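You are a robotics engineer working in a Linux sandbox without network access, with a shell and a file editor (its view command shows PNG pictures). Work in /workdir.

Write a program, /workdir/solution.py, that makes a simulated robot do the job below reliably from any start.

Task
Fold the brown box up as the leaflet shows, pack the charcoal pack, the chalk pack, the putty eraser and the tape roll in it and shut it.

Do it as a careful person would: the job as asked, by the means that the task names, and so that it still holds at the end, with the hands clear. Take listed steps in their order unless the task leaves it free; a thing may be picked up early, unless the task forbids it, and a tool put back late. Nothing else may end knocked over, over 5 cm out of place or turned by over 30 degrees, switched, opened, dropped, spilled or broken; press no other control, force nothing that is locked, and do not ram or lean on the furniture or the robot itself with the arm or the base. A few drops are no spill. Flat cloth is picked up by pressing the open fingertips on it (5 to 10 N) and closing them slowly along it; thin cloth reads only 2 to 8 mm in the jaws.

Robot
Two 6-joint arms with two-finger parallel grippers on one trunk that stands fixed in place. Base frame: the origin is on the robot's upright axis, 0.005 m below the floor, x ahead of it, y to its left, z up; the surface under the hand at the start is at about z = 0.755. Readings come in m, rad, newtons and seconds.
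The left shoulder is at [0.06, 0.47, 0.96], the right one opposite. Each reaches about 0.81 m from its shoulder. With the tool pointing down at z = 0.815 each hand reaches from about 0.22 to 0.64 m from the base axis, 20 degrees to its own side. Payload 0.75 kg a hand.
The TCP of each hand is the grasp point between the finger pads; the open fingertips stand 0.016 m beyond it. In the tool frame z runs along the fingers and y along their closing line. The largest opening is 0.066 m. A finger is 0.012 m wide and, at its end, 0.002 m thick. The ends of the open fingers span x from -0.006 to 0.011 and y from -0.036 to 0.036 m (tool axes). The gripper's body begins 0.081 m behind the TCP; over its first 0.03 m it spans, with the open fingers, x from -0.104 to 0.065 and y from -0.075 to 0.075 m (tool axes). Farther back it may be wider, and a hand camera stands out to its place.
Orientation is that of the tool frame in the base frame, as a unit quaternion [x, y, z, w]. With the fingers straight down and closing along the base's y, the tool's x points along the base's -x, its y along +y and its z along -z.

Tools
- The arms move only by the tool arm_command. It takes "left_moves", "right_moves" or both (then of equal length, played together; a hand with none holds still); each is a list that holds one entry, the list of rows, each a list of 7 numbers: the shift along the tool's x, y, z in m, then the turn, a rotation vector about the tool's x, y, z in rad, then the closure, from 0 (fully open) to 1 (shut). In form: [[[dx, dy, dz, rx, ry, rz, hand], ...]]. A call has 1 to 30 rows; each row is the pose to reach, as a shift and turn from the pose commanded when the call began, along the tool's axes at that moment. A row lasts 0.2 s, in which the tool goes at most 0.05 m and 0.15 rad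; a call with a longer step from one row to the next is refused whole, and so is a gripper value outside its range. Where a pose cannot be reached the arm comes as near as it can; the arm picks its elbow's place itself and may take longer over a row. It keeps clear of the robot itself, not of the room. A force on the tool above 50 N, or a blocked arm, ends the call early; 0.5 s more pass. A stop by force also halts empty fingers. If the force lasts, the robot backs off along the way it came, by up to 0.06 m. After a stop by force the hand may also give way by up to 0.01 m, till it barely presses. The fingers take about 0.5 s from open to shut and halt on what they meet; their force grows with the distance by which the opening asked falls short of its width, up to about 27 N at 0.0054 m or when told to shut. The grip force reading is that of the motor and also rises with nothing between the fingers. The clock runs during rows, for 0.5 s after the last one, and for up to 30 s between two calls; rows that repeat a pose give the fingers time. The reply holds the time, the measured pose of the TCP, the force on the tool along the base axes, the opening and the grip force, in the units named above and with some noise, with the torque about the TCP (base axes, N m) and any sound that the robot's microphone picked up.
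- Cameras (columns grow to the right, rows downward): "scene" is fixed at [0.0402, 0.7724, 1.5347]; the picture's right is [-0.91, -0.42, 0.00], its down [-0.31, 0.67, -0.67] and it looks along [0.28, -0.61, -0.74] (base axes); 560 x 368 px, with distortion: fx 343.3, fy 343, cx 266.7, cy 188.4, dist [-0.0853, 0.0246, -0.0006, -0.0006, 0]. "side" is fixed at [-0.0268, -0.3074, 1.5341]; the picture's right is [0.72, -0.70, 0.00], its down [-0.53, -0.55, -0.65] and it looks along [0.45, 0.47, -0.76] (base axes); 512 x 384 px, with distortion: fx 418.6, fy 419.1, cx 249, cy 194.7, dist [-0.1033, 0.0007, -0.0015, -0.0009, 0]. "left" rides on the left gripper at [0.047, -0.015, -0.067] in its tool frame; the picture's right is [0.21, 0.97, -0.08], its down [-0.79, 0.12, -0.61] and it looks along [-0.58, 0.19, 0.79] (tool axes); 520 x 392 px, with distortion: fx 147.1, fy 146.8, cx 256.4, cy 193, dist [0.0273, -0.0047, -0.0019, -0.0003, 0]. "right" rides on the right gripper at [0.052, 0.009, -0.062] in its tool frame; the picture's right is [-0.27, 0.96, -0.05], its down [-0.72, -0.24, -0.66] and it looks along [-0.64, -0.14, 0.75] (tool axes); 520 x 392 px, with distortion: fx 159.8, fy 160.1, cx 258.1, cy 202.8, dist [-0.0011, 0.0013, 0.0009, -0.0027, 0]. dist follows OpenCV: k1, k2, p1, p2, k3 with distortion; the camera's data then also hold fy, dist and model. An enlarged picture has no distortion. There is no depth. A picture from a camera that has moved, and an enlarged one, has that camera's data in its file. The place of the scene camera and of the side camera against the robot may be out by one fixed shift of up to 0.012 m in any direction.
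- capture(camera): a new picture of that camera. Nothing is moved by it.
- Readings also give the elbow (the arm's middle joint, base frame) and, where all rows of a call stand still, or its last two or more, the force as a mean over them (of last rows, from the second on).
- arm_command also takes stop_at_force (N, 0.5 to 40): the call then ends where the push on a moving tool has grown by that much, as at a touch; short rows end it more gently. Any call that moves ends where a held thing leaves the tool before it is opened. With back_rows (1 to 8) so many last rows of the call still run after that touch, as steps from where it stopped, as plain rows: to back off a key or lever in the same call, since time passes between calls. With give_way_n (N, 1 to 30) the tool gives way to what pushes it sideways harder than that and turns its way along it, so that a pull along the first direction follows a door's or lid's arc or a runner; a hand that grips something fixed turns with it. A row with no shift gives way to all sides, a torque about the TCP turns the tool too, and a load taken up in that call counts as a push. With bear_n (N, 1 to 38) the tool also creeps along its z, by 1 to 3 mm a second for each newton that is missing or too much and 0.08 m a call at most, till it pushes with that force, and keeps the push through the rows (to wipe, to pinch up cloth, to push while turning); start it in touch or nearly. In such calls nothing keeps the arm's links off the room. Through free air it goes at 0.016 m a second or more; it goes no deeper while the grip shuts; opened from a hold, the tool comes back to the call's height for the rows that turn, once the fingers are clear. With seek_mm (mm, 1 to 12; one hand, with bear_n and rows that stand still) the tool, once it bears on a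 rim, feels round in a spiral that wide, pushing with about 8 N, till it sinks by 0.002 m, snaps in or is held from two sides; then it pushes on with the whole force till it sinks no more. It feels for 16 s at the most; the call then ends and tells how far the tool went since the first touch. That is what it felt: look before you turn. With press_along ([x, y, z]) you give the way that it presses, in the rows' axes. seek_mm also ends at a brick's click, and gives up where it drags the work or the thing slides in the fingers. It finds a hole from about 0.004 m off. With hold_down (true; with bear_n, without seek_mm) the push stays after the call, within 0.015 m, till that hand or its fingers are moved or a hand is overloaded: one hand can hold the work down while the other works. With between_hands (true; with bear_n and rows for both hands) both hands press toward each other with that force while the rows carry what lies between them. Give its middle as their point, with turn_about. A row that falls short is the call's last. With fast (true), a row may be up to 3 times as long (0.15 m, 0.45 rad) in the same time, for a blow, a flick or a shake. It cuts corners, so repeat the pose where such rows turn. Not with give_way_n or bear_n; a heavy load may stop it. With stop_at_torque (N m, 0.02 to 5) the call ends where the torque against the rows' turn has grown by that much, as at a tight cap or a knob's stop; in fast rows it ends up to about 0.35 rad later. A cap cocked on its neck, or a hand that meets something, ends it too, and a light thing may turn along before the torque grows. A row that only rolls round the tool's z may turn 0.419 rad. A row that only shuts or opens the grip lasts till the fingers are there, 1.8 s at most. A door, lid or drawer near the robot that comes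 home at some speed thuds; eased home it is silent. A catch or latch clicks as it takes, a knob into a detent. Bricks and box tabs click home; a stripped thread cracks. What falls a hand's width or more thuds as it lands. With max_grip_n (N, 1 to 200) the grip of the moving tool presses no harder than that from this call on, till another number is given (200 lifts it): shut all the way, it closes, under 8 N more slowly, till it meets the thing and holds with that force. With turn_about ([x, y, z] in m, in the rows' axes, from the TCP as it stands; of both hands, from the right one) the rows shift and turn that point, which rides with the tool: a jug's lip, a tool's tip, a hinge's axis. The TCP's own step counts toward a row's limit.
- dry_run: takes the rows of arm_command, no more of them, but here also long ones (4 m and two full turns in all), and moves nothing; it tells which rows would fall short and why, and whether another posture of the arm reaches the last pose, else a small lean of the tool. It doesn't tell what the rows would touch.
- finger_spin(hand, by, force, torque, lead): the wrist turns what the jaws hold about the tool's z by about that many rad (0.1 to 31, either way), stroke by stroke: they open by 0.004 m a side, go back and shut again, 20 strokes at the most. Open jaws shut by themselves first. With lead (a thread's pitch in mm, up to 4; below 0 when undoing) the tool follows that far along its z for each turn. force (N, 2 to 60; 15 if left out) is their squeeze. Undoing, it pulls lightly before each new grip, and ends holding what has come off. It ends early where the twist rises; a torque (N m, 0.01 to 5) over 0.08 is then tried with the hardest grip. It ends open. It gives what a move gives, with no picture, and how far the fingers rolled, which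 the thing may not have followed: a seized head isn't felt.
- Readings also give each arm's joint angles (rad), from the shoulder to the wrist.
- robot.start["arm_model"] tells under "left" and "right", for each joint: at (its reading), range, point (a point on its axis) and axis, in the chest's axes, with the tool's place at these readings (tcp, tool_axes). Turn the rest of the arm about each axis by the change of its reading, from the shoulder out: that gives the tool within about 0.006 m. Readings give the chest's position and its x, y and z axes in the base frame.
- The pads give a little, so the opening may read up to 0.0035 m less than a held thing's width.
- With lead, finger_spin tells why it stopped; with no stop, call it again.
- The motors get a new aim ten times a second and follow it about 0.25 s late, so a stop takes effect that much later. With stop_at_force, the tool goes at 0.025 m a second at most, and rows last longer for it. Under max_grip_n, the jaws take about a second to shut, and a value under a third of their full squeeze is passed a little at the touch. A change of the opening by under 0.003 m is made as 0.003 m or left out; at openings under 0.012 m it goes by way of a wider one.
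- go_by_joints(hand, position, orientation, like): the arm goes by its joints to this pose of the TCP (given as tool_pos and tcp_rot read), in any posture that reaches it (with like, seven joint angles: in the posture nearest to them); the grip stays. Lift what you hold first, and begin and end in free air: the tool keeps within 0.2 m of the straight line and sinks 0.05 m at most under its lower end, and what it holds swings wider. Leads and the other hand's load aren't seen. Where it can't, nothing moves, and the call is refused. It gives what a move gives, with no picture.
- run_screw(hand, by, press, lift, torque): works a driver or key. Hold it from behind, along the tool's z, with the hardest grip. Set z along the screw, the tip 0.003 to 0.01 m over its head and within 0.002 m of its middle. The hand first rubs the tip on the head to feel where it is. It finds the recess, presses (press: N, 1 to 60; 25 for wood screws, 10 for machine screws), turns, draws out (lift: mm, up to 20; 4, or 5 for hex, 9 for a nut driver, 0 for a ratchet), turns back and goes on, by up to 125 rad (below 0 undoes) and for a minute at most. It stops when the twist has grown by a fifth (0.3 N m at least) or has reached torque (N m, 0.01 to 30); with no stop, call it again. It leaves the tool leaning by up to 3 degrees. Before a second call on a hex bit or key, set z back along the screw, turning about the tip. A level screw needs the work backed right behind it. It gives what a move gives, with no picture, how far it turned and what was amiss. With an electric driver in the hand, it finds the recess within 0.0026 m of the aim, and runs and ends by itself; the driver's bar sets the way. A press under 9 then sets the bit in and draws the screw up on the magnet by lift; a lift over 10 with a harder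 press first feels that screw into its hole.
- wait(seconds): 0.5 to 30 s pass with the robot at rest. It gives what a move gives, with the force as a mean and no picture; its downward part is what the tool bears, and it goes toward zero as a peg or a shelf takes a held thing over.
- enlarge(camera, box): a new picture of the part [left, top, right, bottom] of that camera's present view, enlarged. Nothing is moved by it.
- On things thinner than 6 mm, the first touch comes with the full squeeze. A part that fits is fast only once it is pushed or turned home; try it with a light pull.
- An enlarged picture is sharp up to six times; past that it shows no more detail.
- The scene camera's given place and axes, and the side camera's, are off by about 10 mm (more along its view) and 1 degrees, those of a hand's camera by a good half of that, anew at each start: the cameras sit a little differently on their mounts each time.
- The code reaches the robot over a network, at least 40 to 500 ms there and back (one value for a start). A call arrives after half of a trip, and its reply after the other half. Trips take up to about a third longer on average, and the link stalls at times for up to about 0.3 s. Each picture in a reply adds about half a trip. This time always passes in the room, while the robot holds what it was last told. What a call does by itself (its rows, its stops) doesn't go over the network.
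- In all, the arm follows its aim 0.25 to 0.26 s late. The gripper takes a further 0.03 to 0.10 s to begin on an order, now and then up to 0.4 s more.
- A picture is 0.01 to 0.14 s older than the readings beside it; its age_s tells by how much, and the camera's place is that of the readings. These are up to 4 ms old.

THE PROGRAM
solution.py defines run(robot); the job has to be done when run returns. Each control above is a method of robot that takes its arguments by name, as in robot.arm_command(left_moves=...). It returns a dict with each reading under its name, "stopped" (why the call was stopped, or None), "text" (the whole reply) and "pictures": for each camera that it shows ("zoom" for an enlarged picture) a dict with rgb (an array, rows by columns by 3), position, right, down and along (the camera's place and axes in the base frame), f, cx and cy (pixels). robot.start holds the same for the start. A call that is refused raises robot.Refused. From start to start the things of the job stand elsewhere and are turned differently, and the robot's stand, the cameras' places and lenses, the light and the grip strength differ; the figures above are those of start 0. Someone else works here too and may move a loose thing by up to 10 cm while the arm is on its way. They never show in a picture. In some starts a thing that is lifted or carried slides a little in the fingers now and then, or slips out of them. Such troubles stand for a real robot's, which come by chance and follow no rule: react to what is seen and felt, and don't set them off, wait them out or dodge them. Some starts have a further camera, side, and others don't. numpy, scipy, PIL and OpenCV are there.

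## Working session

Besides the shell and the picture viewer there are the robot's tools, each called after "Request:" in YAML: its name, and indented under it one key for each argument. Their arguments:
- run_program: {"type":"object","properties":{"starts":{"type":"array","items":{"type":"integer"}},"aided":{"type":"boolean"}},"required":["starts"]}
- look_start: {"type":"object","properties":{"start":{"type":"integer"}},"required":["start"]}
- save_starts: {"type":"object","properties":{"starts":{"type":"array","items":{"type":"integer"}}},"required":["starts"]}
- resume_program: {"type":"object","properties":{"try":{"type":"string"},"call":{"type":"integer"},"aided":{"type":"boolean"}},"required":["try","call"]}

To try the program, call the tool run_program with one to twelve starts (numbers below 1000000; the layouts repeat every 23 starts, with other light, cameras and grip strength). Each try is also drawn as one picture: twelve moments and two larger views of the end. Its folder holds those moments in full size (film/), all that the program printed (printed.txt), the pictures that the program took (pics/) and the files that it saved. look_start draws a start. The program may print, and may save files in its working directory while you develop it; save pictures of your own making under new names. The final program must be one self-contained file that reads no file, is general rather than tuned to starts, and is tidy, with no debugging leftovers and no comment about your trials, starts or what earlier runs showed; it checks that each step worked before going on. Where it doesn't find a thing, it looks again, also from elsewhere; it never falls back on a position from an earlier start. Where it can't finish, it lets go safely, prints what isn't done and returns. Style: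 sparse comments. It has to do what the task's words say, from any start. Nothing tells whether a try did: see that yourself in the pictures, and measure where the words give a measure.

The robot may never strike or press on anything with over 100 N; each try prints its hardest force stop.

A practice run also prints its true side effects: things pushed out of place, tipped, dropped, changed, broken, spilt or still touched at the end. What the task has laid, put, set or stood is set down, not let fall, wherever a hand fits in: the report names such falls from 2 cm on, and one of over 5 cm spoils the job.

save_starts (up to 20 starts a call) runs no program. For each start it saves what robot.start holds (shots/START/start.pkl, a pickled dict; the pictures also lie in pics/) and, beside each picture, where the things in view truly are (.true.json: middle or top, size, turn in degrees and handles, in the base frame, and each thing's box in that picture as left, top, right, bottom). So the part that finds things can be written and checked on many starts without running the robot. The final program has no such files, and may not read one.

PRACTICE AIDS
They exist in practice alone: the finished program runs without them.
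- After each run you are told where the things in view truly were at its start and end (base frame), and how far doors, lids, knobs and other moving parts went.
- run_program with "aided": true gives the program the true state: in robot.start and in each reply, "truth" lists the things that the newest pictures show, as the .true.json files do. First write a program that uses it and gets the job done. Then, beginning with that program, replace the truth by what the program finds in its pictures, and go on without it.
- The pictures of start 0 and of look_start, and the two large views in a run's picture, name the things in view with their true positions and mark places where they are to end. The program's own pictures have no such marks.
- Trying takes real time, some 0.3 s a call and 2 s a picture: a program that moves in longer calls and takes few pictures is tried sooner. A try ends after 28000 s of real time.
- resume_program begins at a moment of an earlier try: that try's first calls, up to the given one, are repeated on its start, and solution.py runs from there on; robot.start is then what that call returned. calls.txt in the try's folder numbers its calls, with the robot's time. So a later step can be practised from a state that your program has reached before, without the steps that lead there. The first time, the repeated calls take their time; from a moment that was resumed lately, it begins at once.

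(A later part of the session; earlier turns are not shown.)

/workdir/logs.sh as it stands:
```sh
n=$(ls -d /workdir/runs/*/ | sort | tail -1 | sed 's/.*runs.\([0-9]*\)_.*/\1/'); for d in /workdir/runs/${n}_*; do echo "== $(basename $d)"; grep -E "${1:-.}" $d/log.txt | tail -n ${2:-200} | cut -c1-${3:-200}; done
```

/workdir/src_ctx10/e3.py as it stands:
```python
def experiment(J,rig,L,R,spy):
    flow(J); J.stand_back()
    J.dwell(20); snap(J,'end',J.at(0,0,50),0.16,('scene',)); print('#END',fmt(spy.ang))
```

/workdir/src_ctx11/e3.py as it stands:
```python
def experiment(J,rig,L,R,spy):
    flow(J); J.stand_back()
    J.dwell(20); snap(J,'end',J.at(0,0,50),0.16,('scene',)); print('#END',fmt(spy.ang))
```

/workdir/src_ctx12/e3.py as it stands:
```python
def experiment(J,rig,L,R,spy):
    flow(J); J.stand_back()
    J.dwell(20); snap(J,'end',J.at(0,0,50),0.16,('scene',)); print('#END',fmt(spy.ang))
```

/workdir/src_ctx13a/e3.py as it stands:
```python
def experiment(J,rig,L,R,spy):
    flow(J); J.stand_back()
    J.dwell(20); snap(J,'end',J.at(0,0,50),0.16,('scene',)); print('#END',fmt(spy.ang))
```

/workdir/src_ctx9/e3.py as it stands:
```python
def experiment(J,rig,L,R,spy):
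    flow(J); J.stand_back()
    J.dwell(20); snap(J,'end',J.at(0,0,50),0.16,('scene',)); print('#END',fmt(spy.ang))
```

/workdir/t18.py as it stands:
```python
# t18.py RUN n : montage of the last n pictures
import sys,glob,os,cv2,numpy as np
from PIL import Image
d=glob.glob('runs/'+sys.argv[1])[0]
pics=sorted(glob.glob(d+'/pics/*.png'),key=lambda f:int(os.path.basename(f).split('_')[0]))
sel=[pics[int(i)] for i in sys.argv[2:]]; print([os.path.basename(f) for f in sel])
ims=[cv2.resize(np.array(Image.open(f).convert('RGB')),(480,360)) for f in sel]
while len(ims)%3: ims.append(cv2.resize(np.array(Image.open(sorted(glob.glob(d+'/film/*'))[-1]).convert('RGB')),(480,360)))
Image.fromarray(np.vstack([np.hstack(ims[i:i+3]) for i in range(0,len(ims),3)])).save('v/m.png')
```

Request:
resume_program:
  try: "087_start119"
  call: 828
  aided: true

```text
start 119: the program ran to its end; ended at 2369 s after 118 calls; force stops 0; side effects: none; picture: runs/089_start119/film.png
truly, at the start (base frame, m): brown box middle [0.434, 0.131, 0.757], turned -9.0 degrees; charcoal pack middle [0.55, -0.155, 0.773], turned -117.0 degrees; brown box inside top [0.434, 0.133, 0.758], turned -9.0 degrees; chalk pack middle [0.491, -0.142, 0.773], turned 78.0 degrees; putty eraser middle [0.386, -0.139, 0.772], turned -176.0 degrees; tape roll middle [0.318, -0.17, 0.773], turned -174.0 degrees; brown box left front ear middle [0.303, 0.028, 0.757], turned to -0.0 degrees (shut 90.0, open 0.0); brown box left side middle [0.321, 0.148, 0.757], turned to 0.0 degrees (shut 90.0, open 0.0); brown box front wall middle [0.416, 0.013, 0.757], turned to -0.0 degrees (shut 90.0, open 0.0); brown box wall top middle [0.412, -0.012, 0.757], turned to -0.0 degrees (shut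 90.0, open 0.0); brown box inner wall middle [0.408, -0.037, 0.757], turned to 0.0 degrees (shut 90.0, open 0.0); brown box left back ear middle [0.339, 0.266, 0.757], turned to 0.0 degrees (shut 90.0, open 0.0); brown box right front ear middle [0.529, -0.006, 0.757], turned to -0.0 degrees (shut 90.0, open 0.0); brown box right side middle [0.547, 0.114, 0.757], turned to 0.0 degrees (shut 90.0, open 0.0); brown box back wall middle [0.452, 0.249, 0.757], turned to -0.0 degrees (shut 90.0, open 0.0); narrow green board middle [0.435, -0.157, 0.759], turned -91.0 degrees
truly, at the end (base frame, m): brown box middle [0.393, 0.016, 0.757], turned 4.0 degrees; charcoal pack middle [0.368, 0.065, 0.768], turned -161.0 degrees; brown box inside top [0.393, 0.018, 0.758], turned 4.0 degrees; chalk pack middle [0.419, 0.028, 0.768], turned 19.0 degrees; putty eraser middle [0.436, -0.029, 0.767], turned -70.0 degrees; tape roll middle [0.353, -0.035, 0.768], turned -50.0 degrees; red drape middle [0.413, -0.403, 0.774], its own corners [[0.381, -0.388, 0.756], [0.335, -0.456, 0.773], [0.487, -0.462, 0.756], [0.436, -0.315, 0.756]], 28% lying open; brown box left back ear middle [0.32, 0.105, 0.78], turned to 89.4 degrees (shut 90.0, open 0.0); brown box back wall middle [0.386, 0.114, 0.78], turned to 87.4 degrees (shut 90.0, open 0.0); brown box wall top middle [0.399, -0.077, 0.802], turned to 92.3 degrees (shut 90.0, open 0.0); narrow green board middle [0.435, -0.157, 0.759], turned -91.0 degrees; brown box front wall middle [0.4, -0.08, 0.78], turned to 89.4 degrees (shut 90.0, open 0.0); brown box inner wall middle [0.399, -0.073, 0.78], turned to 86.8 degrees (shut 90.0, open 0.0); brown box lid flap middle [0.399, -0.069, 0.777], turned to 84.9 degrees (shut 90.0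, open 0.0); brown box right back ear middle [0.452, 0.114, 0.78], turned to 89.4 degrees (shut 90.0, open 0.0); brown box lid middle [0.392, 0.023, 0.799], turned to 94.7 degrees (shut 90.0, open 0.0)
truly, parts that move: brown box left front ear turns from 90 (shut) to 0 (open) degrees: -0 at the start, -0 to 89.6 on the way, 89.6 at the end; brown box left side turns from 90 (shut) to 0 (open) degrees: 0 at the start, 0 to 89.6 on the way, 89.5 at the end; brown box front wall turns from 90 (shut) to 0 (open) degrees: -0 at the start, -0 to 89.4 on the way, 89.4 at the end; brown box wall top turns from 90 (shut) to 0 (open) degrees: -0 at the start, -0 to 92.4 on the way, 92.3 at the end; brown box inner wall turns from 90 (shut) to 0 (open) degrees: 0 at the start, 0 to 86.8 on the way, 86.8 at the end; brown box left back ear turns from 90 (shut) to 0 (open) degrees: 0 at the start, 0 to 89.5 on the way, 89.4 at the end; brown box right front ear turns from 90 (shut) to 0 (open) degrees: -0 at the start, -0 to 89.6 on the way, 89.6 at the end; brown box right side turns from 90 (shut) to 0 (open) degrees: 0 at the start, 0 to 89.7 on the way, 89.6 at the end
```

```bash
cd /workdir && ./logs.sh . 40 190
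```

```text
== 089_start119
#834 LOOK [392,17] 2 d[-1,1] a0.85 top=92(-9) inner=87(+8) back=7(-0) lid=-3(+1) flap=60(-8)
#848 LOOK [392,18] 2 d[-1,1] a0.88 top=92(-9) back=14(-0) lid=-1(+0) flap=60(-1)
#858 TROUBLE 21 injected @ shut:2024 tuck_flap:1978 f:2316
#886 LOOK [392,17] 2 d[-1,1] a0.61 top=92(-9) inner=87(+8) back=48(+2) lid=38(-1) flap=60(+0)
#940 LOOK [397,14] 4 d[-1,1] a0.71 top=92(-9) inner=87(+8) back=87(+1) lid=95(-4) flap=85(+18)
CHECKPOINT 21 call 940
#END lid=95 top=92 w-=97 s-=90 flap=85 inner=87 fe-=90 front=89 be-=89 back=87 w+=97 s+=90 be+=89
CHECKPOINT end call 946
```

```bash
cd /workdir && ls runs/086_start115/pics/*.png | sort -t/ -k4 -n | tail -12 | xargs -n1 basename | tr '\n' ' '; python3 t18.py 086_start115 -8 -5 -1; python3 build.py src/e3.py
```

```text
758_zoom.png 759_zoom.png 763_right.png 765_right.png 768_left.png 770_left.png 771_zoom.png 772_zoom.png 822_left.png 824_left.png 825_zoom.png 826_zoom.png ['768_left.png', '772_zoom.png', '826_zoom.png']
```

View /workdir/v/m.png

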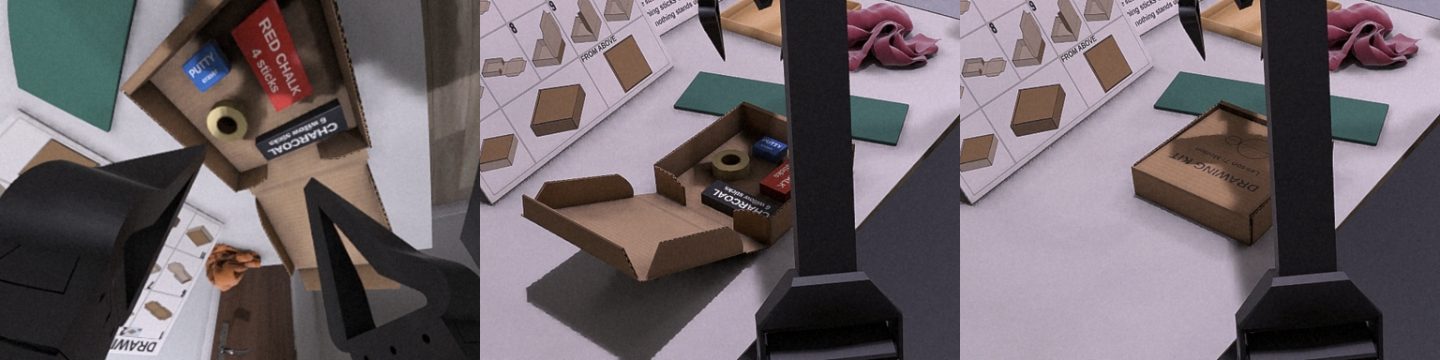

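Request:
run_program:
  starts: [133,146,149,150,151,153,157,119]
  aided: true

```text
start 133: the program ran to its end; ended at 2427 s after 869 calls; force stops 0; side effects: none; picture: runs/090_start133/film.png
truly, at the start (base frame, m): brown box middle [0.385, 0.099, 0.756], turned 10.0 degrees; charcoal pack middle [0.605, -0.207, 0.771], turned -79.0 degrees; brown box inside top [0.385, 0.101, 0.757], turned 10.0 degrees; chalk pack middle [0.511, -0.203, 0.771], turned 92.0 degrees; putty eraser middle [0.449, -0.174, 0.77], turned -79.0 degrees; tape roll middle [0.375, -0.206, 0.772], turned -131.0 degrees; brown box left side middle [0.273, 0.079, 0.756], turned to 0.0 degrees (shut 90.0, open 0.0); brown box front wall middle [0.407, -0.018, 0.756], turned to -0.0 degrees (shut 90.0, open 0.0); brown box back wall middle [0.364, 0.217, 0.756], turned to -0.0 degrees (shut 90.0, open 0.0); brown box left front ear middle [0.295, -0.041, 0.756], turned to -0.0 degrees (shut 90.0, open 0.0); brown box left back ear middle [0.252, 0.196, 0.756], turned to 0.0 degrees (shut 90.0, open 0.0); brown box wall top middle [0.411, -0.044, 0.756], turned to -0.0 degrees (shut 90.0, open 0.0); brown box right side middle [0.498, 0.12, 0.756], turned to 0.0 degrees (shut 90.0, open 0.0); brown box inner wall middle [0.416, -0.069, 0.756], turned to 0.0 degrees (shut 90.0, open 0.0); brown box right front ear middle [0.519, 0.0, 0.756], turned to -0.0 degrees (shut 90.0, open 0.0); brown box right back ear middle [0.476, 0.236, 0.756], turned to 0.0 degrees (shut 90.0, open 0.0)
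truly, at the end (base frame, m): brown box middle [0.388, 0.007, 0.756], turned 1.0 degrees; charcoal pack middle [0.41, 0.037, 0.766], turned -89.0 degrees; brown box inside top [0.388, 0.009, 0.757], turned 1.0 degrees; chalk pack middle [0.348, 0.049, 0.766], turned 91.0 degrees; putty eraser middle [0.429, -0.051, 0.765], turned -179.0 degrees; tape roll middle [0.361, -0.046, 0.767], turned 138.0 degrees; brown box left back ear middle [0.32, 0.1, 0.779], turned to 89.4 degrees (shut 90.0, open 0.0); brown box wall top middle [0.389, -0.086, 0.801], turned to 92.9 degrees (shut 90.0, open 0.0); brown box left front ear middle [0.326, -0.087, 0.779], turned to 89.6 degrees (shut 90.0, open 0.0); brown box back wall middle [0.387, 0.105, 0.779], turned to 87.3 degrees (shut 90.0, open 0.0); brown box front wall middle [0.389, -0.089, 0.779], turned to 89.4 degrees (shut 90.0, open 0.0); brown box inner wall middle [0.389, -0.082, 0.778], turned to 86.2 degrees (shut 90.0, open 0.0); brown box lid flap middle [0.389, -0.078, 0.776], turned to 84.9 degrees (shut 90.0, open 0.0); brown box right back ear middle [0.453, 0.102, 0.778], turned to 89.4 degrees (shut 90.0, open 0.0); brown box left lid wing middle [0.303, 0.011, 0.78], turned to 96.4 degrees (shut 90.0, open 0.0); brown box lid middle [0.388, 0.014, 0.798], turned to 94.7 degrees (shut 90.0, open 0.0)
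truly, parts that move: brown box left side turns from 90 (shut) to 0 (open) degrees: 0 at the start, 0 to 137 on the way, 89.5 at the end; brown box front wall turns from 90 (shut) to 0 (open) degrees: -0 at the start, -2.5 to 90.6 on the way, 89.4 at the end; brown box back wall turns from 90 (shut) to 0 (open) degrees: -0 at the start, -2 to 90.5 on the way, 87.3 at the end; brown box left front ear turns from 90 (shut) to 0 (open) degrees: -0 at the start, -3.1 to 145.3 on the way, 89.6 at the end; brown box left back ear turns from 90 (shut) to 0 (open) degrees: 0 at the start, -3.2 to 144.9 on the way, 89.4 at the end; brown box wall top turns from 90 (shut) to 0 (open) degrees: -0 at the start, -0 to 94 on the way, 92.9 at the end; brown box right side turns from 90 (shut) to 0 (open) degrees: 0 at the start, 0 to 137.3 on the way, 89.6 at the end; brown box inner wall turns from 90 (shut) to 0 (open) degrees: 0 at the start, 0 to 126.8 on the way, 86.2 at the end

start 146: the program ran to its end; ended at 2072 s after 845 calls; force stops 1, the hardest at 50 N; side effects: none; picture: runs/090_start146/film.png
truly, at the start (base frame, m): brown box middle [0.437, 0.072, 0.742], turned 2.0 degrees; charcoal pack middle [0.33, -0.242, 0.759], turned -70.0 degrees; brown box inside top [0.437, 0.073, 0.743], turned 2.0 degrees; chalk pack middle [0.408, -0.241, 0.758], turned 34.0 degrees; putty eraser middle [0.503, -0.226, 0.758], turned -90.0 degrees; tape roll middle [0.56, -0.227, 0.758], turned 93.0 degrees; brown box left side middle [0.323, 0.067, 0.742], turned to 0.0 degrees (shut 90.0, open 0.0); brown box left back ear middle [0.318, 0.186, 0.742], turned to 0.0 degrees (shut 90.0, open 0.0); brown box back wall middle [0.432, 0.191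, 0.742], turned to -0.0 degrees (shut 90.0, open 0.0); brown box left front ear middle [0.328, -0.055, 0.742], turned to -0.0 degrees (shut 90.0, open 0.0); brown box front wall middle [0.442, -0.048, 0.742], turned to -0.0 degrees (shut 90.0, open 0.0); brown box wall top middle [0.443, -0.074, 0.742], turned to 0.0 degrees (shut 90.0, open 0.0); brown box right side middle [0.551, 0.076, 0.742], turned to 0.0 degrees (shut 90.0, open 0.0); brown box left lid wing middle [0.323, 0.304, 0.742], turned to 0.0 degrees (shut 90.0, open 0.0); narrow green board middle [0.451, -0.241, 0.745], turned 90.0 degrees; brown box inner wall middle [0.444, -0.099, 0.742], turned to 0.0 degrees (shut 90.0, open 0.0)
truly, at the end (base frame, m): brown box middle [0.398, 0.004, 0.742], turned 2.0 degrees; charcoal pack middle [0.436, -0.008, 0.753], turned -98.0 degrees; brown box inside top [0.398, 0.005, 0.743], turned 2.0 degrees; putty eraser middle [0.417, 0.069, 0.752], turned 3.0 degrees; tape roll middle [0.37, -0.047, 0.752], turned -21.0 degrees; red drape middle [0.408, -0.433, 0.759], its own corners [[0.376, -0.418, 0.741], [0.332, -0.488, 0.758], [0.484, -0.489, 0.741], [0.429, -0.344, 0.741]], 28% lying open; brown box left back ear middle [0.328, 0.094, 0.765], turned to 89.4 degrees (shut 90.0, open 0.0); brown box left front ear middle [0.338, -0.092, 0.765], turned to 89.6 degrees (shut 90.0, open 0.0); brown box wall top middle [0.401, -0.09, 0.787], turned to 92.4 degrees (shut 90.0, open 0.0); narrow green board middle [0.451, -0.241, 0.745], turned 90.0 degrees; brown box back wall middle [0.394, 0.101, 0.765], turned to 87.3 degrees (shut 90.0, open 0.0); brown box front wall middle [0.402, -0.093, 0.765], turned to 89.4 degrees (shut 90.0, open 0.0); brown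 box inner wall middle [0.401, -0.086, 0.764], turned to 86.7 degrees (shut 90.0, open 0.0); brown box lid flap middle [0.401, -0.081, 0.765], turned to 85.8 degrees (shut 90.0, open 0.0); brown box right back ear middle [0.46, 0.1, 0.765], turned to 89.4 degrees (shut 90.0, open 0.0)
truly, parts that move: brown box left side turns from 90 (shut) to 0 (open) degrees: 0 at the start, 0 to 137.1 on the way, 89.6 at the end; brown box left back ear turns from 90 (shut) to 0 (open) degrees: 0 at the start, -3.9 to 144.9 on the way, 89.4 at the end; brown box back wall turns from 90 (shut) to 0 (open) degrees: -0 at the start, -1.8 to 90.5 on the way, 87.3 at the end; brown box left front ear turns from 90 (shut) to 0 (open) degrees: -0 at the start, -3.8 to 144.2 on the way, 89.6 at the end; brown box front wall turns from 90 (shut) to 0 (open) degrees: -0 at the start, -1.2 to 90.7 on the way, 89.4 at the end; brown box wall top turns from 90 (shut) to 0 (open) degrees: 0 at the start, 0 to 94.1 on the way, 92.4 at the end; brown box right side turns from 90 (shut) to 0 (open) degrees: 0 at the start, 0 to 137.3 on the way, 89.5 at the end; brown box left lid wing turns from 90 (shut) to 0 (open) degrees: 0 at the start, -0.2 to 163.7 on the way, 97.1 at the end

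start 149: the program ran to its end; ended at 2019 s after 831 calls; force stops 0; side effects: none; picture: runs/090_start149/film.png
truly, at the start (base frame, m): brown box middle [0.399, 0.104, 0.749], turned -24.0 degrees; charcoal pack middle [0.547, -0.21, 0.765], turned -135.0 degrees; brown box inside top [0.4, 0.106, 0.75], turned -24.0 degrees; chalk pack middle [0.476, -0.182, 0.763], turned 76.0 degrees; putty eraser middle [0.385, -0.161, 0.764], turned 161.0 degrees; tape roll middle [0.319, -0.154, 0.764], turned 4.0 degrees; narrow green board middle [0.43, -0.184, 0.751], turned -100.0 degrees; brown box front wall middle [0.351, -0.005, 0.749], turned to -0.0 degrees (shut 90.0, open 0.0); brown box left side middle [0.295, 0.151, 0.749], turned to 0.0 degrees (shut 90.0, open 0.0); brown box inner wall middle [0.33, -0.052, 0.749], turned to 0.0 degrees (shut 90.0, open 0.0); brown box wall top middle [0.34, -0.028, 0.749], turned to 0.0 degrees (shut 90.0, open 0.0); brown box left front ear middle [0.246, 0.039, 0.749], turned to -0.0 degrees (shut 90.0, open 0.0); brown box right front ear middle [0.454, -0.053, 0.749], turned to -0.0 degrees (shut 90.0, open 0.0); red drape middle [0.406, -0.385, 0.766], its own corners [[0.373, -0.368, 0.748], [0.326, -0.436, 0.764], [0.482, -0.449, 0.748], [0.429, -0.296, 0.748]], 29% lying open; brown box right side middle [0.504, 0.058, 0.749], turned to 0.0 degrees (shut 90.0, open 0.0); brown box back wall middle [0.448, 0.213, 0.749], turned to -0.0 degrees (shut 90.0, open 0.0)
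truly, at the end (base frame, m): brown box middle [0.39, 0.019, 0.749], turned 1.0 degrees; charcoal pack middle [0.422, 0.055, 0.76], turned -104.0 degrees; brown box inside top [0.39, 0.021, 0.75], turned 1.0 degrees; chalk pack middle [0.353, 0.062, 0.758], turned 91.0 degrees; putty eraser middle [0.431, -0.035, 0.759], turned 1.0 degrees; tape roll middle [0.362, -0.029, 0.759], turned -122.0 degrees; red drape middle [0.406, -0.385, 0.766], its own corners [[0.373, -0.368, 0.748], [0.326, -0.436, 0.764], [0.482, -0.449, 0.748], [0.429, -0.296, 0.748]], 29% lying open; brown box left back ear middle [0.323, 0.111, 0.771], turned to 89.4 degrees (shut 90.0, open 0.0); brown box back wall middle [0.389, 0.116, 0.771], turned to 87.4 degrees (shut 90.0, open 0.0); brown box wall top middle [0.392, -0.075, 0.793], turned to 92.4 degrees (shut 90.0, open 0.0); brown box left front ear middle [0.329, -0.075, 0.771], turned to 89.6 degrees (shut 90.0, open 0.0); narrow green board middle [0.43, -0.184, 0.751], turned -100.0 degrees; brown box front wall middle [0.392, -0.078, 0.771], turned to 89.4 degrees (shut 90.0, open 0.0); brown box inner wall middle [0.392, -0.071, 0.771], turned to 86.7 degrees (shut 90.0, open 0.0); brown box lid flap middle [0.392, -0.066, 0.769], turned to 84.9 degrees (shut 90.0, open 0.0); brown box right back ear middle [0.455, 0.113, 0.771], turned to 89.4 degrees (shut 90.0, open 0.0)
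truly, parts that move: brown box front wall turns from 90 (shut) to 0 (open) degrees: -0 at the start, -2.6 to 90.8 on the way, 89.4 at the end; brown box left side turns from 90 (shut) to 0 (open) degrees: 0 at the start, 0 to 137.5 on the way, 89.6 at the end; brown box inner wall turns from 90 (shut) to 0 (open) degrees: 0 at the start, 0 to 126.6 on the way, 86.7 at the end; brown box wall top turns from 90 (shut) to 0 (open) degrees: 0 at the start, 0 to 94.1 on the way, 92.4 at the end; brown box left front ear turns from 90 (shut) to 0 (open) degrees: -0 at the start, -4.3 to 145.2 on the way, 89.6 at the end; brown box right front ear turns from 90 (shut) to 0 (open) degrees: -0 at the start, -5 to 146.3 on the way, 89.6 at the end; brown box right side turns from 90 (shut) to 0 (open) degrees: 0 at the start, 0 to 137.9 on the way, 89.7 at the end; brown box back wall turns from 90 (shut) to 0 (open) degrees: -0 at the start, -1.8 to 90.5 on the way, 87.4 at the end

start 150: the program ran to its end; ended at 2593 s after 1109 calls; force stops 2, the hardest at 50 N; side effects: none; picture: runs/090_start150/film.png
truly, at the start (base frame, m): brown box middle [0.502, 0.234, 0.754], turned 4.0 degrees; charcoal pack middle [0.581, -0.098, 0.769], turned -103.0 degrees; brown box inside top [0.502, 0.236, 0.755], turned 4.0 degrees; chalk pack middle [0.519, -0.069, 0.769], turned -127.0 degrees; putty eraser middle [0.445, -0.04, 0.768], turned -75.0 degrees; tape roll middle [0.379, -0.035, 0.769], turned -174.0 degrees; brown box left front ear middle [0.397, 0.105, 0.754], turned to -0.0 degrees (shut 90.0, open 0.0); brown box left side middle [0.388, 0.226, 0.754], turned to 0.0 degrees (shut 90.0, open 0.0); narrow green board middle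 [0.476, -0.07, 0.756], turned -101.0 degrees; red drape middle [0.455, -0.292, 0.771], its own corners [[0.421, -0.278, 0.753], [0.379, -0.348, 0.769], [0.529, -0.347, 0.753], [0.473, -0.202, 0.753]], 29% lying open; brown box front wall middle [0.51, 0.115, 0.754], turned to -0.0 degrees (shut 90.0, open 0.0); brown box wall top middle [0.512, 0.089, 0.754], turned to 0.0 degrees (shut 90.0, open 0.0); brown box inner wall middle [0.514, 0.064, 0.754], turned to 0.0 degrees (shut 90.0, open 0.0); brown box left back ear middle [0.381, 0.345, 0.754], turned to 0.0 degrees (shut 90.0, open 0.0); brown box back wall middle [0.494, 0.353, 0.754], turned to -0.0 degrees (shut 90.0, open 0.0); brown box right front ear middle [0.624, 0.12, 0.754], turned to -0.0 degrees (shut 90.0, open 0.0)
truly, at the end (base frame, m): brown box middle [0.363, 0.34, 0.754], turned -1.0 degrees; charcoal pack middle [0.369, 0.326, 0.764], turned -108.0 degrees; brown box inside top [0.363, 0.342, 0.755], turned -1.0 degrees; chalk pack middle [0.318, 0.323, 0.764], turned -93.0 degrees; putty eraser middle [0.423, 0.37, 0.763], turned -45.0 degrees; tape roll middle [0.339, 0.395, 0.764], turned 11.0 degrees; brown box lid flap middle [0.365, 0.43, 0.954], turned to 70.0 degrees (shut 90.0, open 0.0); brown box inner wall middle [0.361, 0.237, 0.802], turned to 63.9 degrees (shut 90.0, open 0.0); brown box wall top middle [0.361, 0.215, 0.792], turned to 47.5 degrees (shut 90.0, open 0.0); brown box right lid wing middle [0.45, 0.444, 0.861], turned to 98.3 degrees (shut 90.0, open 0.0); brown box right front ear middle [0.428, 0.243, 0.78], turned to 85.6 degrees (shut 90.0, open 0.0); brown box front wall middle [0.361, 0.229, 0.771], turned to 50.3 degrees (shut 90.0, open 0.0); brown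 box lid middle [0.366, 0.463, 0.861], turned to 77.8 degrees (shut 90.0, open 0.0); brown box left front ear middle [0.294, 0.246, 0.78], turned to 85.5 degrees (shut 90.0, open 0.0); brown box left lid wing middle [0.28, 0.447, 0.861], turned to 95.6 degrees (shut 90.0, open 0.0); brown box right side middle [0.458, 0.338, 0.776], turned to 80.7 degrees (shut 90.0, open 0.0)
truly, parts that move: brown box left front ear turns from 90 (shut) to 0 (open) degrees: -0 at the start, -2.3 to 142.1 on the way, 85.5 at the end; brown box left side turns from 90 (shut) to 0 (open) degrees: 0 at the start, -0.4 to 136.2 on the way, 80.7 at the end; brown box front wall turns from 90 (shut) to 0 (open) degrees: -0 at the start, -3.4 to 90.7 on the way, 50.3 at the end; brown box wall top turns from 90 (shut) to 0 (open) degrees: 0 at the start, -0.1 to 94 on the way, 47.5 at the end; brown box inner wall turns from 90 (shut) to 0 (open) degrees: 0 at the start, 0 to 125.4 on the way, 63.9 at the end; brown box left back ear turns from 90 (shut) to 0 (open) degrees: 0 at the start, -2.9 to 172 on the way, 103.7 at the end; brown box back wall turns from 90 (shut) to 0 (open) degrees: -0 at the start, -2.1 to 90.5 on the way, 19.2 at the end; brown box right front ear turns from 90 (shut) to 0 (open) degrees: -0 at the start, -2.9 to 147.5 on the way, 85.6 at the end

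start 151: the program ran to its end; ended at 2084 s after 880 calls; force stops 0; side effects: none; picture: runs/090_start151/film.png
truly, at the start (base frame, m): brown box middle [0.48, 0.184, 0.76], turned 9.0 degrees; charcoal pack middle [0.597, -0.108, 0.776], turned -80.0 degrees; brown box inside top [0.48, 0.186, 0.761], turned 9.0 degrees; chalk pack middle [0.53, -0.096, 0.775], turned -61.0 degrees; putty eraser middle [0.44, -0.087, 0.775], turned 31.0 degrees; tape roll middle [0.376, -0.065, 0.776], turned 53.0 degrees; brown box left side middle [0.367, 0.167, 0.76], turned to 0.0 degrees (shut 90.0, open 0.0); brown box left front ear middle [0.385, 0.047, 0.76], turned to -0.0 degrees (shut 90.0, open 0.0); brown box left back ear middle [0.35, 0.284, 0.76], turned to 0.0 degrees (shut 90.0, open 0.0); brown box front wall middle [0.498, 0.066, 0.76], turned to -0.0 degrees (shut 90.0, open 0.0); brown box wall top middle [0.502, 0.04, 0.76], turned to 0.0 degrees (shut 90.0, open 0.0); brown box back wall middle [0.462, 0.302, 0.76], turned to -0.0 degrees (shut 90.0, open 0.0); brown box inner wall middle [0.505, 0.015, 0.76], turned to 0.0 degrees (shut 90.0, open 0.0); brown box left lid wing middle [0.342, 0.402, 0.76], turned to 0.0 degrees (shut 90.0, open 0.0); brown box right side middle [0.593, 0.201, 0.76], turned to 0.0 degrees (shut 90.0, open 0.0); narrow green board middle [0.493, -0.098, 0.763], turned -99.0 degrees
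truly, at the end (base frame, m): brown box middle [0.419, 0.096, 0.76], turned -2.0 degrees; charcoal pack middle [0.457, 0.076, 0.771], turned -106.0 degrees; brown box inside top [0.419, 0.098, 0.761], turned -2.0 degrees; chalk pack middle [0.422, 0.131, 0.77], turned -108.0 degrees; putty eraser middle [0.371, 0.15, 0.77], turned -107.0 degrees; tape roll middle [0.386, 0.049, 0.77], turned 41.0 degrees; brown box left back ear middle [0.356, 0.192, 0.783], turned to 89.4 degrees (shut 90.0, open 0.0); brown box back wall middle [0.423, 0.194, 0.783], turned to 87.3 degrees (shut 90.0, open 0.0); brown box left lid wing middle [0.334, 0.104, 0.784], turned to 94.7 degrees (shut 90.0, open 0.0); brown box left side middle [0.328, 0.099, 0.783], turned to 89.6 degrees (shut 90.0, open 0.0); red drape middle [0.463, -0.288, 0.777], its own corners [[0.431, -0.271, 0.759], [0.38, -0.336, 0.775], [0.531, -0.353, 0.759], [0.491, -0.201, 0.759]], 28% lying open; brown box lid middle [0.42, 0.103, 0.802], turned to 94.7 degrees (shut 90.0, open 0.0); brown box right back ear middle [0.489, 0.188, 0.783], turned to 89.4 degrees (shut 90.0, open 0.0); brown box left front ear middle [0.353, 0.005, 0.783], turned to 89.6 degrees (shut 90.0, open 0.0); brown box wall top middle [0.416, 0.003, 0.805], turned to 92.6 degrees (shut 90.0, open 0.0); brown box right lid wing middle [0.506, 0.098, 0.784], turned to 92.6 degrees (shut 90.0, open 0.0)
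truly, parts that move: brown box left side turns from 90 (shut) to 0 (open) degrees: 0 at the start, 0 to 136.4 on the way, 89.6 at the end; brown box left front ear turns from 90 (shut) to 0 (open) degrees: -0 at the start, -2.8 to 147.1 on the way, 89.6 at the end; brown box left back ear turns from 90 (shut) to 0 (open) degrees: 0 at the start, -3 to 144.7 on the way, 89.4 at the end; brown box front wall turns from 90 (shut) to 0 (open) degrees: -0 at the start, -2.1 to 90.7 on the way, 89.4 at the end; brown box wall top turns from 90 (shut) to 0 (open) degrees: 0 at the start, 0 to 94.1 on the way, 92.6 at the end; brown box back wall turns from 90 (shut) to 0 (open) degrees: -0 at the start, -1.7 to 90.5 on the way, 87.3 at the end; brown box inner wall turns from 90 (shut) to 0 (open) degrees: 0 at the start, 0 to 125.8 on the way, 86.5 at the end; brown box left lid wing turns from 90 (shut) to 0 (open) degrees: 0 at the start, 0 to 160.1 on the way, 94.7 at the end

start 153: the program ran to its end; ended at 1919 s after 808 calls; force stops 0; side effects: none; picture: runs/090_start153/film.png
truly, at the start (base frame, m): brown box middle [0.437, 0.188, 0.754], turned 4.0 degrees; charcoal pack middle [0.555, -0.121, 0.77], turned 108.0 degrees; brown box inside top [0.437, 0.19, 0.756], turned 4.0 degrees; chalk pack middle [0.483, -0.119, 0.77], turned 77.0 degrees; putty eraser middle [0.426, -0.104, 0.769], turned 5.0 degrees; tape roll middle [0.358, -0.093, 0.771], turned 163.0 degrees; brown box left side middle [0.323, 0.181, 0.754], turned to 0.0 degrees (shut 90.0, open 0.0); brown box left back ear middle [0.316, 0.299, 0.754], turned to 0.0 degrees (shut 90.0, open 0.0); brown box back wall middle [0.43, 0.307, 0.754], turned to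 -0.0 degrees (shut 90.0, open 0.0); brown box left front ear middle [0.331, 0.059, 0.754], turned to -0.0 degrees (shut 90.0, open 0.0); brown box front wall middle [0.445, 0.069, 0.754], turned to -0.0 degrees (shut 90.0, open 0.0); brown box wall top middle [0.447, 0.043, 0.754], turned to -0.0 degrees (shut 90.0, open 0.0); narrow green board middle [0.451, -0.105, 0.757], turned -102.0 degrees; brown box right side middle [0.551, 0.195, 0.754], turned to 0.0 degrees (shut 90.0, open 0.0); brown box inner wall middle [0.448, 0.018, 0.754], turned to 0.0 degrees (shut 90.0, open 0.0); red drape middle [0.406, -0.323, 0.771], its own corners [[0.374, -0.307, 0.753], [0.327, -0.374, 0.77], [0.478, -0.382, 0.753], [0.43, -0.235, 0.753]], 28% lying open
truly, at the end (base frame, m): brown box middle [0.405, 0.104, 0.754], turned 1.0 degrees; charcoal pack middle [0.367, 0.136, 0.764], turned 91.0 degrees; brown box inside top [0.405, 0.106, 0.756], turned 1.0 degrees; putty eraser middle [0.365, 0.045, 0.764], turned 1.0 degrees; tape roll middle [0.452, 0.157, 0.766], turned -72.0 degrees; brown box left back ear middle [0.337, 0.196, 0.776], turned to 89.4 degrees (shut 90.0, open 0.0); red drape middle [0.406, -0.323, 0.771], its own corners [[0.374, -0.307, 0.753], [0.327, -0.374, 0.77], [0.478, -0.382, 0.753], [0.43, -0.235, 0.753]], 28% lying open; brown box back wall middle [0.403, 0.202, 0.777], turned to 87.4 degrees (shut 90.0, open 0.0); brown box left lid wing middle [0.32, 0.107, 0.778], turned to 97.6 degrees (shut 90.0, open 0.0); brown box left side middle [0.314, 0.102, 0.777], turned to 90.3 degrees (shut 90.0, open 0.0); brown box lid middle [0.405, 0.111, 0.796], turned to 94.7 degrees (shut 90.0, open 0.0); brown box right back ear middle [0.469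, 0.199, 0.777], turned to 89.4 degrees (shut 90.0, open 0.0); narrow green board middle [0.451, -0.105, 0.757], turned -102.0 degrees; brown box right lid wing middle [0.49, 0.111, 0.778], turned to 97.1 degrees (shut 90.0, open 0.0)
truly, parts that move: brown box left side turns from 90 (shut) to 0 (open) degrees: 0 at the start, -0.1 to 136.9 on the way, 90.3 at the end; brown box left back ear turns from 90 (shut) to 0 (open) degrees: 0 at the start, -3.6 to 145.2 on the way, 89.4 at the end; brown box back wall turns from 90 (shut) to 0 (open) degrees: -0 at the start, -1.8 to 90.5 on the way, 87.4 at the end; brown box left front ear turns from 90 (shut) to 0 (open) degrees: -0 at the start, -3.5 to 143.6 on the way, 89.6 at the end; brown box front wall turns from 90 (shut) to 0 (open) degrees: -0 at the start, -1.9 to 91.5 on the way, 89.4 at the end; brown box wall top turns from 90 (shut) to 0 (open) degrees: -0 at the start, -0.1 to 94.4 on the way, 92.4 at the end; brown box right side turns from 90 (shut) to 0 (open) degrees: 0 at the start, -0.2 to 137.3 on the way, 89.6 at the end; brown box inner wall turns from 90 (shut) to 0 (open) degrees: 0 at the start, 0 to 128.8 on the way, 86.7 at the end

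start 157: the program ran to its end; ended at 1918 s after 808 calls; force stops 0; side effects: none; picture: runs/090_start157/film.png
truly, at the start (base frame, m): brown box middle [0.449, 0.172, 0.742], turned 3.0 degrees; charcoal pack middle [0.544, -0.11, 0.759], turned 86.0 degrees; brown box inside top [0.449, 0.174, 0.744], turned 3.0 degrees; chalk pack middle [0.467, -0.098, 0.758], turned -150.0 degrees; putty eraser middle [0.373, -0.085, 0.757], turned -111.0 degrees; tape roll middle [0.294, -0.124, 0.759], turned -143.0 degrees; brown box back wall middle [0.442, 0.291, 0.742], turned to -0.0 degrees (shut 90.0, open 0.0); brown box left side middle [0.335, 0.166, 0.742], turned to 0.0 degrees (shut 90.0, open 0.0); brown box left back ear middle [0.329, 0.285, 0.742], turned to 0.0 degrees (shut 90.0, open 0.0); narrow green board middle [0.418, -0.106, 0.745], turned -93.0 degrees; brown box right side middle [0.563, 0.178, 0.742], turned to 0.0 degrees (shut 90.0, open 0.0); brown box right back ear middle [0.556, 0.297, 0.742], turned to 0.0 degrees (shut 90.0, open 0.0); brown box front wall middle [0.455, 0.053, 0.742], turned to -0.0 degrees (shut 90.0, open 0.0); brown box lid middle [0.436, 0.405, 0.742], turned to 0.0 degrees (shut 90.0, open 0.0); brown box left lid wing middle [0.332, 0.403, 0.742], turned to 0.0 degrees (shut 90.0, open 0.0); brown box left front ear middle [0.341, 0.045, 0.742], turned to -0.0 degrees (shut 90.0, open 0.0)
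truly, at the end (base frame, m): brown box middle [0.402, 0.07, 0.742], turned -2.0 degrees; charcoal pack middle [0.356, 0.077, 0.753], turned 69.0 degrees; brown box inside top [0.402, 0.072, 0.744], turned -2.0 degrees; chalk pack middle [0.4, 0.043, 0.752], turned -107.0 degrees; putty eraser middle [0.451, 0.018, 0.752], turned 73.0 degrees; tape roll middle [0.446, 0.121, 0.753], turned -37.0 degrees; red drape middle [0.379, -0.345, 0.76], its own corners [[0.347, -0.326, 0.742], [0.295, -0.39, 0.758], [0.443, -0.41, 0.742], [0.409, -0.259, 0.742]], 29% lying open; brown box left back ear middle [0.34, 0.166, 0.765], turned to 89.4 degrees (shut 90.0, open 0.0); brown box back wall middle [0.406, 0.168, 0.765], turned to 87.3 degrees (shut 90.0, open 0.0); brown box left lid wing middle [0.317, 0.078, 0.767], turned to 95.9 degrees (shut 90.0, open 0.0); brown box left side middle [0.31, 0.074, 0.765], turned to 89.6 degrees (shut 90.0, open 0.0); brown box lid middle [0.402, 0.077, 0.784], turned to 94.6 degrees (shut 90.0, open 0.0); brown box right back ear middle [0.472, 0.161, 0.765], turned to 89.4 degrees (shut 90.0, open 0.0); narrow green board middle [0.418, -0.106, 0.745], turned -93.0 degrees; brown box wall top middle [0.398, -0.023, 0.787], turned to 92.5 degrees (shut 90.0, open 0.0); brown box left front ear middle [0.335, -0.021, 0.765], turned to 89.6 degrees (shut 90.0, open 0.0)
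truly, parts that move: brown box back wall turns from 90 (shut) to 0 (open) degrees: -0 at the start, -1.7 to 90.5 on the way, 87.3 at the end; brown box left side turns from 90 (shut) to 0 (open) degrees: 0 at the start, -0.5 to 131.5 on the way, 89.6 at the end; brown box left back ear turns from 90 (shut) to 0 (open) degrees: 0 at the start, -0.8 to 144.9 on the way, 89.4 at the end; brown box right side turns from 90 (shut) to 0 (open) degrees: 0 at the start, 0 to 137.6 on the way, 89.6 at the end; brown box right back ear turns from 90 (shut) to 0 (open) degrees: 0 at the start, -4.8 to 145.5 on the way, 89.4 at the end; brown box front wall turns from 90 (shut) to 0 (open) degrees: -0 at the start, -2 to 91.3 on the way, 89.4 at the end; brown box lid turns from 90 (shut) to 0 (open) degrees: 0 at the start, -2.8 to 94.7 on the way, 94.6 at the end; brown box left lid wing turns from 90 (shut) to 0 (open) degrees: 0 at the start, 0 to 162.7 on the way, 95.9 at the end

start 119: the program ran to its end; ended at 2012 s after 824 calls; force stops 1, the hardest at 60 N; side effects: none; picture: runs/090_start119/film.png
truly, at the start (base frame, m): brown box middle [0.434, 0.131, 0.757], turned -9.0 degrees; charcoal pack middle [0.55, -0.155, 0.773], turned -117.0 degrees; brown box inside top [0.434, 0.133, 0.758], turned -9.0 degrees; chalk pack middle [0.491, -0.142, 0.773], turned 78.0 degrees; putty eraser middle [0.386, -0.139, 0.772], turned -176.0 degrees; tape roll middle [0.318, -0.17, 0.773], turned -174.0 degrees; brown box left front ear middle [0.303, 0.028, 0.757], turned to -0.0 degrees (shut 90.0, open 0.0); brown box left side middle [0.321, 0.148, 0.757], turned to 0.0 degrees (shut 90.0, open 0.0); brown box front wall middle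 [0.416, 0.013, 0.757], turned to -0.0 degrees (shut 90.0, open 0.0); brown box wall top middle [0.412, -0.012, 0.757], turned to -0.0 degrees (shut 90.0, open 0.0); brown box inner wall middle [0.408, -0.037, 0.757], turned to 0.0 degrees (shut 90.0, open 0.0); brown box left back ear middle [0.339, 0.266, 0.757], turned to 0.0 degrees (shut 90.0, open 0.0); brown box right front ear middle [0.529, -0.006, 0.757], turned to -0.0 degrees (shut 90.0, open 0.0); brown box right side middle [0.547, 0.114, 0.757], turned to 0.0 degrees (shut 90.0, open 0.0); brown box back wall middle [0.452, 0.249, 0.757], turned to -0.0 degrees (shut 90.0, open 0.0); narrow green board middle [0.435, -0.157, 0.759], turned -91.0 degrees
truly, at the end (base frame, m): brown box middle [0.388, 0.025, 0.757], turned 2.0 degrees; charcoal pack middle [0.365, 0.077, 0.768], turned -163.0 degrees; brown box inside top [0.388, 0.027, 0.758], turned 2.0 degrees; chalk pack middle [0.416, 0.038, 0.768], turned 17.0 degrees; putty eraser middle [0.43, -0.022, 0.767], turned -73.0 degrees; tape roll middle [0.349, -0.027, 0.768], turned 71.0 degrees; red drape middle [0.413, -0.403, 0.774], its own corners [[0.381, -0.388, 0.756], [0.335, -0.456, 0.773], [0.487, -0.462, 0.756], [0.436, -0.315, 0.756]], 28% lying open; brown box left back ear middle [0.319, 0.117, 0.78], turned to 89.4 degrees (shut 90.0, open 0.0); brown box back wall middle [0.385, 0.123, 0.78], turned to 87.4 degrees (shut 90.0, open 0.0); brown box wall top middle [0.391, -0.068, 0.802], turned to 92.4 degrees (shut 90.0, open 0.0); brown box left front ear middle [0.328, -0.07, 0.78], turned to 89.6 degrees (shut 90.0, open 0.0); narrow green board middle [0.435, -0.157, 0.759], turned -91.0 degrees; brown box front wall middle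 [0.391, -0.071, 0.78], turned to 89.4 degrees (shut 90.0, open 0.0); brown box inner wall middle [0.39, -0.064, 0.78], turned to 86.7 degrees (shut 90.0, open 0.0); brown box right back ear middle [0.452, 0.121, 0.78], turned to 89.4 degrees (shut 90.0, open 0.0); brown box lid flap middle [0.39, -0.06, 0.777], turned to 84.9 degrees (shut 90.0, open 0.0)
truly, parts that move: brown box left front ear turns from 90 (shut) to 0 (open) degrees: -0 at the start, -4.2 to 144.5 on the way, 89.6 at the end; brown box left side turns from 90 (shut) to 0 (open) degrees: 0 at the start, -0.1 to 137.4 on the way, 89.6 at the end; brown box front wall turns from 90 (shut) to 0 (open) degrees: -0 at the start, -1.8 to 90.7 on the way, 89.4 at the end; brown box wall top turns from 90 (shut) to 0 (open) degrees: -0 at the start, -0 to 94 on the way, 92.4 at the end; brown box inner wall turns from 90 (shut) to 0 (open) degrees: 0 at the start, 0 to 130.8 on the way, 86.7 at the end; brown box left back ear turns from 90 (shut) to 0 (open) degrees: 0 at the start, -4.3 to 145.5 on the way, 89.4 at the end; brown box right front ear turns from 90 (shut) to 0 (open) degrees: -0 at the start, -5.5 to 146 on the way, 89.6 at the end; brown box right side turns from 90 (shut) to 0 (open) degrees: 0 at the start, -0.3 to 138.2 on the way, 89.6 at the end
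```

```bash
cd /workdir && ./logs.sh 'TROUBLE|END|force on' 7 170
```

```text
== 090_start119
  #483 ! stopped in row 3 (right hand): the force on the tool passed its limit at 60 N (the readings are from after the stop); the commanded pose is now the measured one
#483 TROUBLE 11 stopped in row 3 (right hand): the force on the tool passed its limit at 60 N (the readings are from after the stop); the commanded pose is now the measur
#652 TROUBLE 18 the tape roll is no longer there @ pack:1936 transfer:1910 pick_up:1896
#END lid=95 top=92 w-=97 s-=90 flap=85 inner=87 front=89 fe-=90 w+=97 back=87 s+=90 fe+=90 be-=89 be+=89
== 090_start133
#486 TROUBLE 12 a panel of the box is not in the fingers @ start_wing:1703 pinch:1687
#526 TROUBLE 12 a fold springs back too far @ start_wing:1709 confirm:1237
#658 TROUBLE 17 the charcoal pack is no longer there @ pack:1936 transfer:1910 pick_up:1896
#END lid=95 top=93 w-=96 s-=90 flap=85 inner=86 front=89 fe-=90 w+=94 back=87 be-=89 be+=89
== 090_start146
#695 TROUBLE 20 the charcoal pack is no longer there @ pack:1936 transfer:1910 pick_up:1896
  #725 ! stopped in row 7 (right hand): the force on the tool passed its limit at 50 N (the readings are from after the stop); the commanded pose is now the measured one
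#725 TROUBLE 20 stopped in row 7 (right hand): the force on the tool passed its limit at 50 N (the readings are from after the stop); the commanded pose is now the measur
#END lid=94 top=92 w-=97 s-=90 flap=86 inner=87 fe-=90 front=89 w+=97 be-=89 back=87 be+=89
== 090_start149
#684 TROUBLE 19 the chalk pack slipped out of the fingers @ pack:1936 transfer:1918
#END lid=95 top=92 w-=97 s-=90 flap=85 inner=87 front=89 fe-=90 w+=98 back=87 s+=90 fe+=90 be-=89 be+=89
== 090_start150
  #980 ! stopped in row 3 (right hand): the force on the tool passed its limit at 50 N (the readings are from after the stop); the commanded pose is now the measured one
#980 TROUBLE 21 stopped in row 3 (right hand): the force on the tool passed its limit at 50 N (the readings are from after the stop); the commanded pose is now the measur
#1018 TROUBLE 21 the box does not look as it should @ shut:2017 dev_look:2246 look:1232
  #1067 ! stopped in row 3 (left hand): the force on the tool passed its limit at 50 N (the readings are from after the stop); the commanded pose is now the measured one
#1067 TROUBLE 21 stopped in row 3 (left hand): the force on the tool passed its limit at 50 N (the readings are from after the stop); the commanded pose is now the measur
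#1109 TROUBLE 21 the box does not look as it should @ shut:2017 dev_look:2246 look:1232
#END GAVE UP the box does not look as it should
== 090_start151
#766 TROUBLE 20 the tape roll is no longer there @ pack:1936 transfer:1910 pick_up:1896
#END lid=95 top=93 w-=95 s-=90 flap=85 inner=86 front=89 fe-=90 w+=93 back=87 s+=90 fe+=90 be-=89 be+=89
== 090_start153
#END lid=95 top=92 w-=98 s-=90 flap=85 inner=87 front=89 fe-=90 w+=97 be-=89 s+=90 back=87 be+=89
== 090_start157
#365 TROUBLE 7 the inner wall does not go down @ lock_front:1646 double_front:1634 pinch_front:1601
#END lid=95 top=92 w-=96 s-=90 flap=85 inner=87 front=89 fe-=90 w+=96 back=87 s+=90 be-=89 be+=89
```

```bash
cd /workdir && grep -E "TROUBLE" runs/090_start150/log.txt | cut -c1-60,170-260 | head -8; sed -n '/CHECKPOINT 19/,$p' runs/090_start150/log.txt | sed 's/: the force on.*measured one//' | cut -c1-210
```

```text
#862 TROUBLE 21 the box does not look as it should @ shut:20
#915 TROUBLE 21 the hands are in each other's way @ shut:202
#980 TROUBLE 21 stopped in row 3 (right hand): the force on red one @ shut:2024 tuck_flap:1993 steer:457
#1018 TROUBLE 21 the box does not look as it should @ shut:2
#1067 TROUBLE 21 stopped in row 3 (left hand): the force on red one @ shut:2024 tuck_flap:1993 steer:457
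#1109 TROUBLE 21 the box does not look as it should @ shut:2
CHECKPOINT 19 call 754
#773 LOOK [392,135] -8 d[1,-1] a0.76 top=92(-8) inner=87(+10)
#779 THINGS char [418,114] d1 z1 -1° | chal [346,109] d2 z1 1° | putt [452,188] d2 z2 -0° | tape [361,193] d0 z1 0°
CHECKPOINT 20 call 779
#785 LOOK [392,135] -8 d[1,-2] a0.75 top=92(-8) inner=87(+10) back=29(-0) lid=45(-46) flap=60(-3)
#862 TROUBLE 21 the box does not look as it should @ shut:2017 dev_look:2246 look:1232
#891 LOOK [460,242] -21 d[1,0] a0.67 top=92(-8) inner=87(+9) back=48(-2) lid=58(+0) flap=5(-4)
#914 LOOK [469,267] -22 d[0,1] a0.76 top=92(-8) back=14(+2) lid=49(-2) flap=47(+1)
#915 TROUBLE 21 the hands are in each other's way @ shut:2024 tuck_flap:1971 steady:1415
#930 LOOK [389,136] -6 d[0,0] a0.80 top=92(-8) inner=87(+9)
#936 LOOK [389,136] -6 d[0,-1] a0.76 top=92(-8) inner=87(+9) back=14(+0) lid=45(+4) flap=60(-17)
#951 LOOK [388,149] -6 d[0,0] a0.85 top=92(-8) back=12(+2) lid=44(-2) flap=52(-1)
  #980 ! stopped in row 3 (right hand)
#980 TROUBLE 21 stopped in row 3 (right hand) @ shut:2024 tuck_flap:1993 steer:457
#1018 TROUBLE 21 the box does not look as it should @ shut:2017 dev_look:2246 look:1232
#1036 LOOK [394,101] 3 d[0,-2] a0.63 top=92(-8) inner=87(+9) back=48(-33) lid=65(+6) flap=70(-11) be-=103(-16)
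  #1067 ! stopped in row 3 (left hand)
#1067 TROUBLE 21 stopped in row 3 (left hand) @ shut:2024 tuck_flap:1993 steer:457
#1109 TROUBLE 21 the box does not look as it should @ shut:2017 dev_look:2246 look:1232
#END GAVE UP the box does not look as it should
CHECKPOINT end call 1109
```

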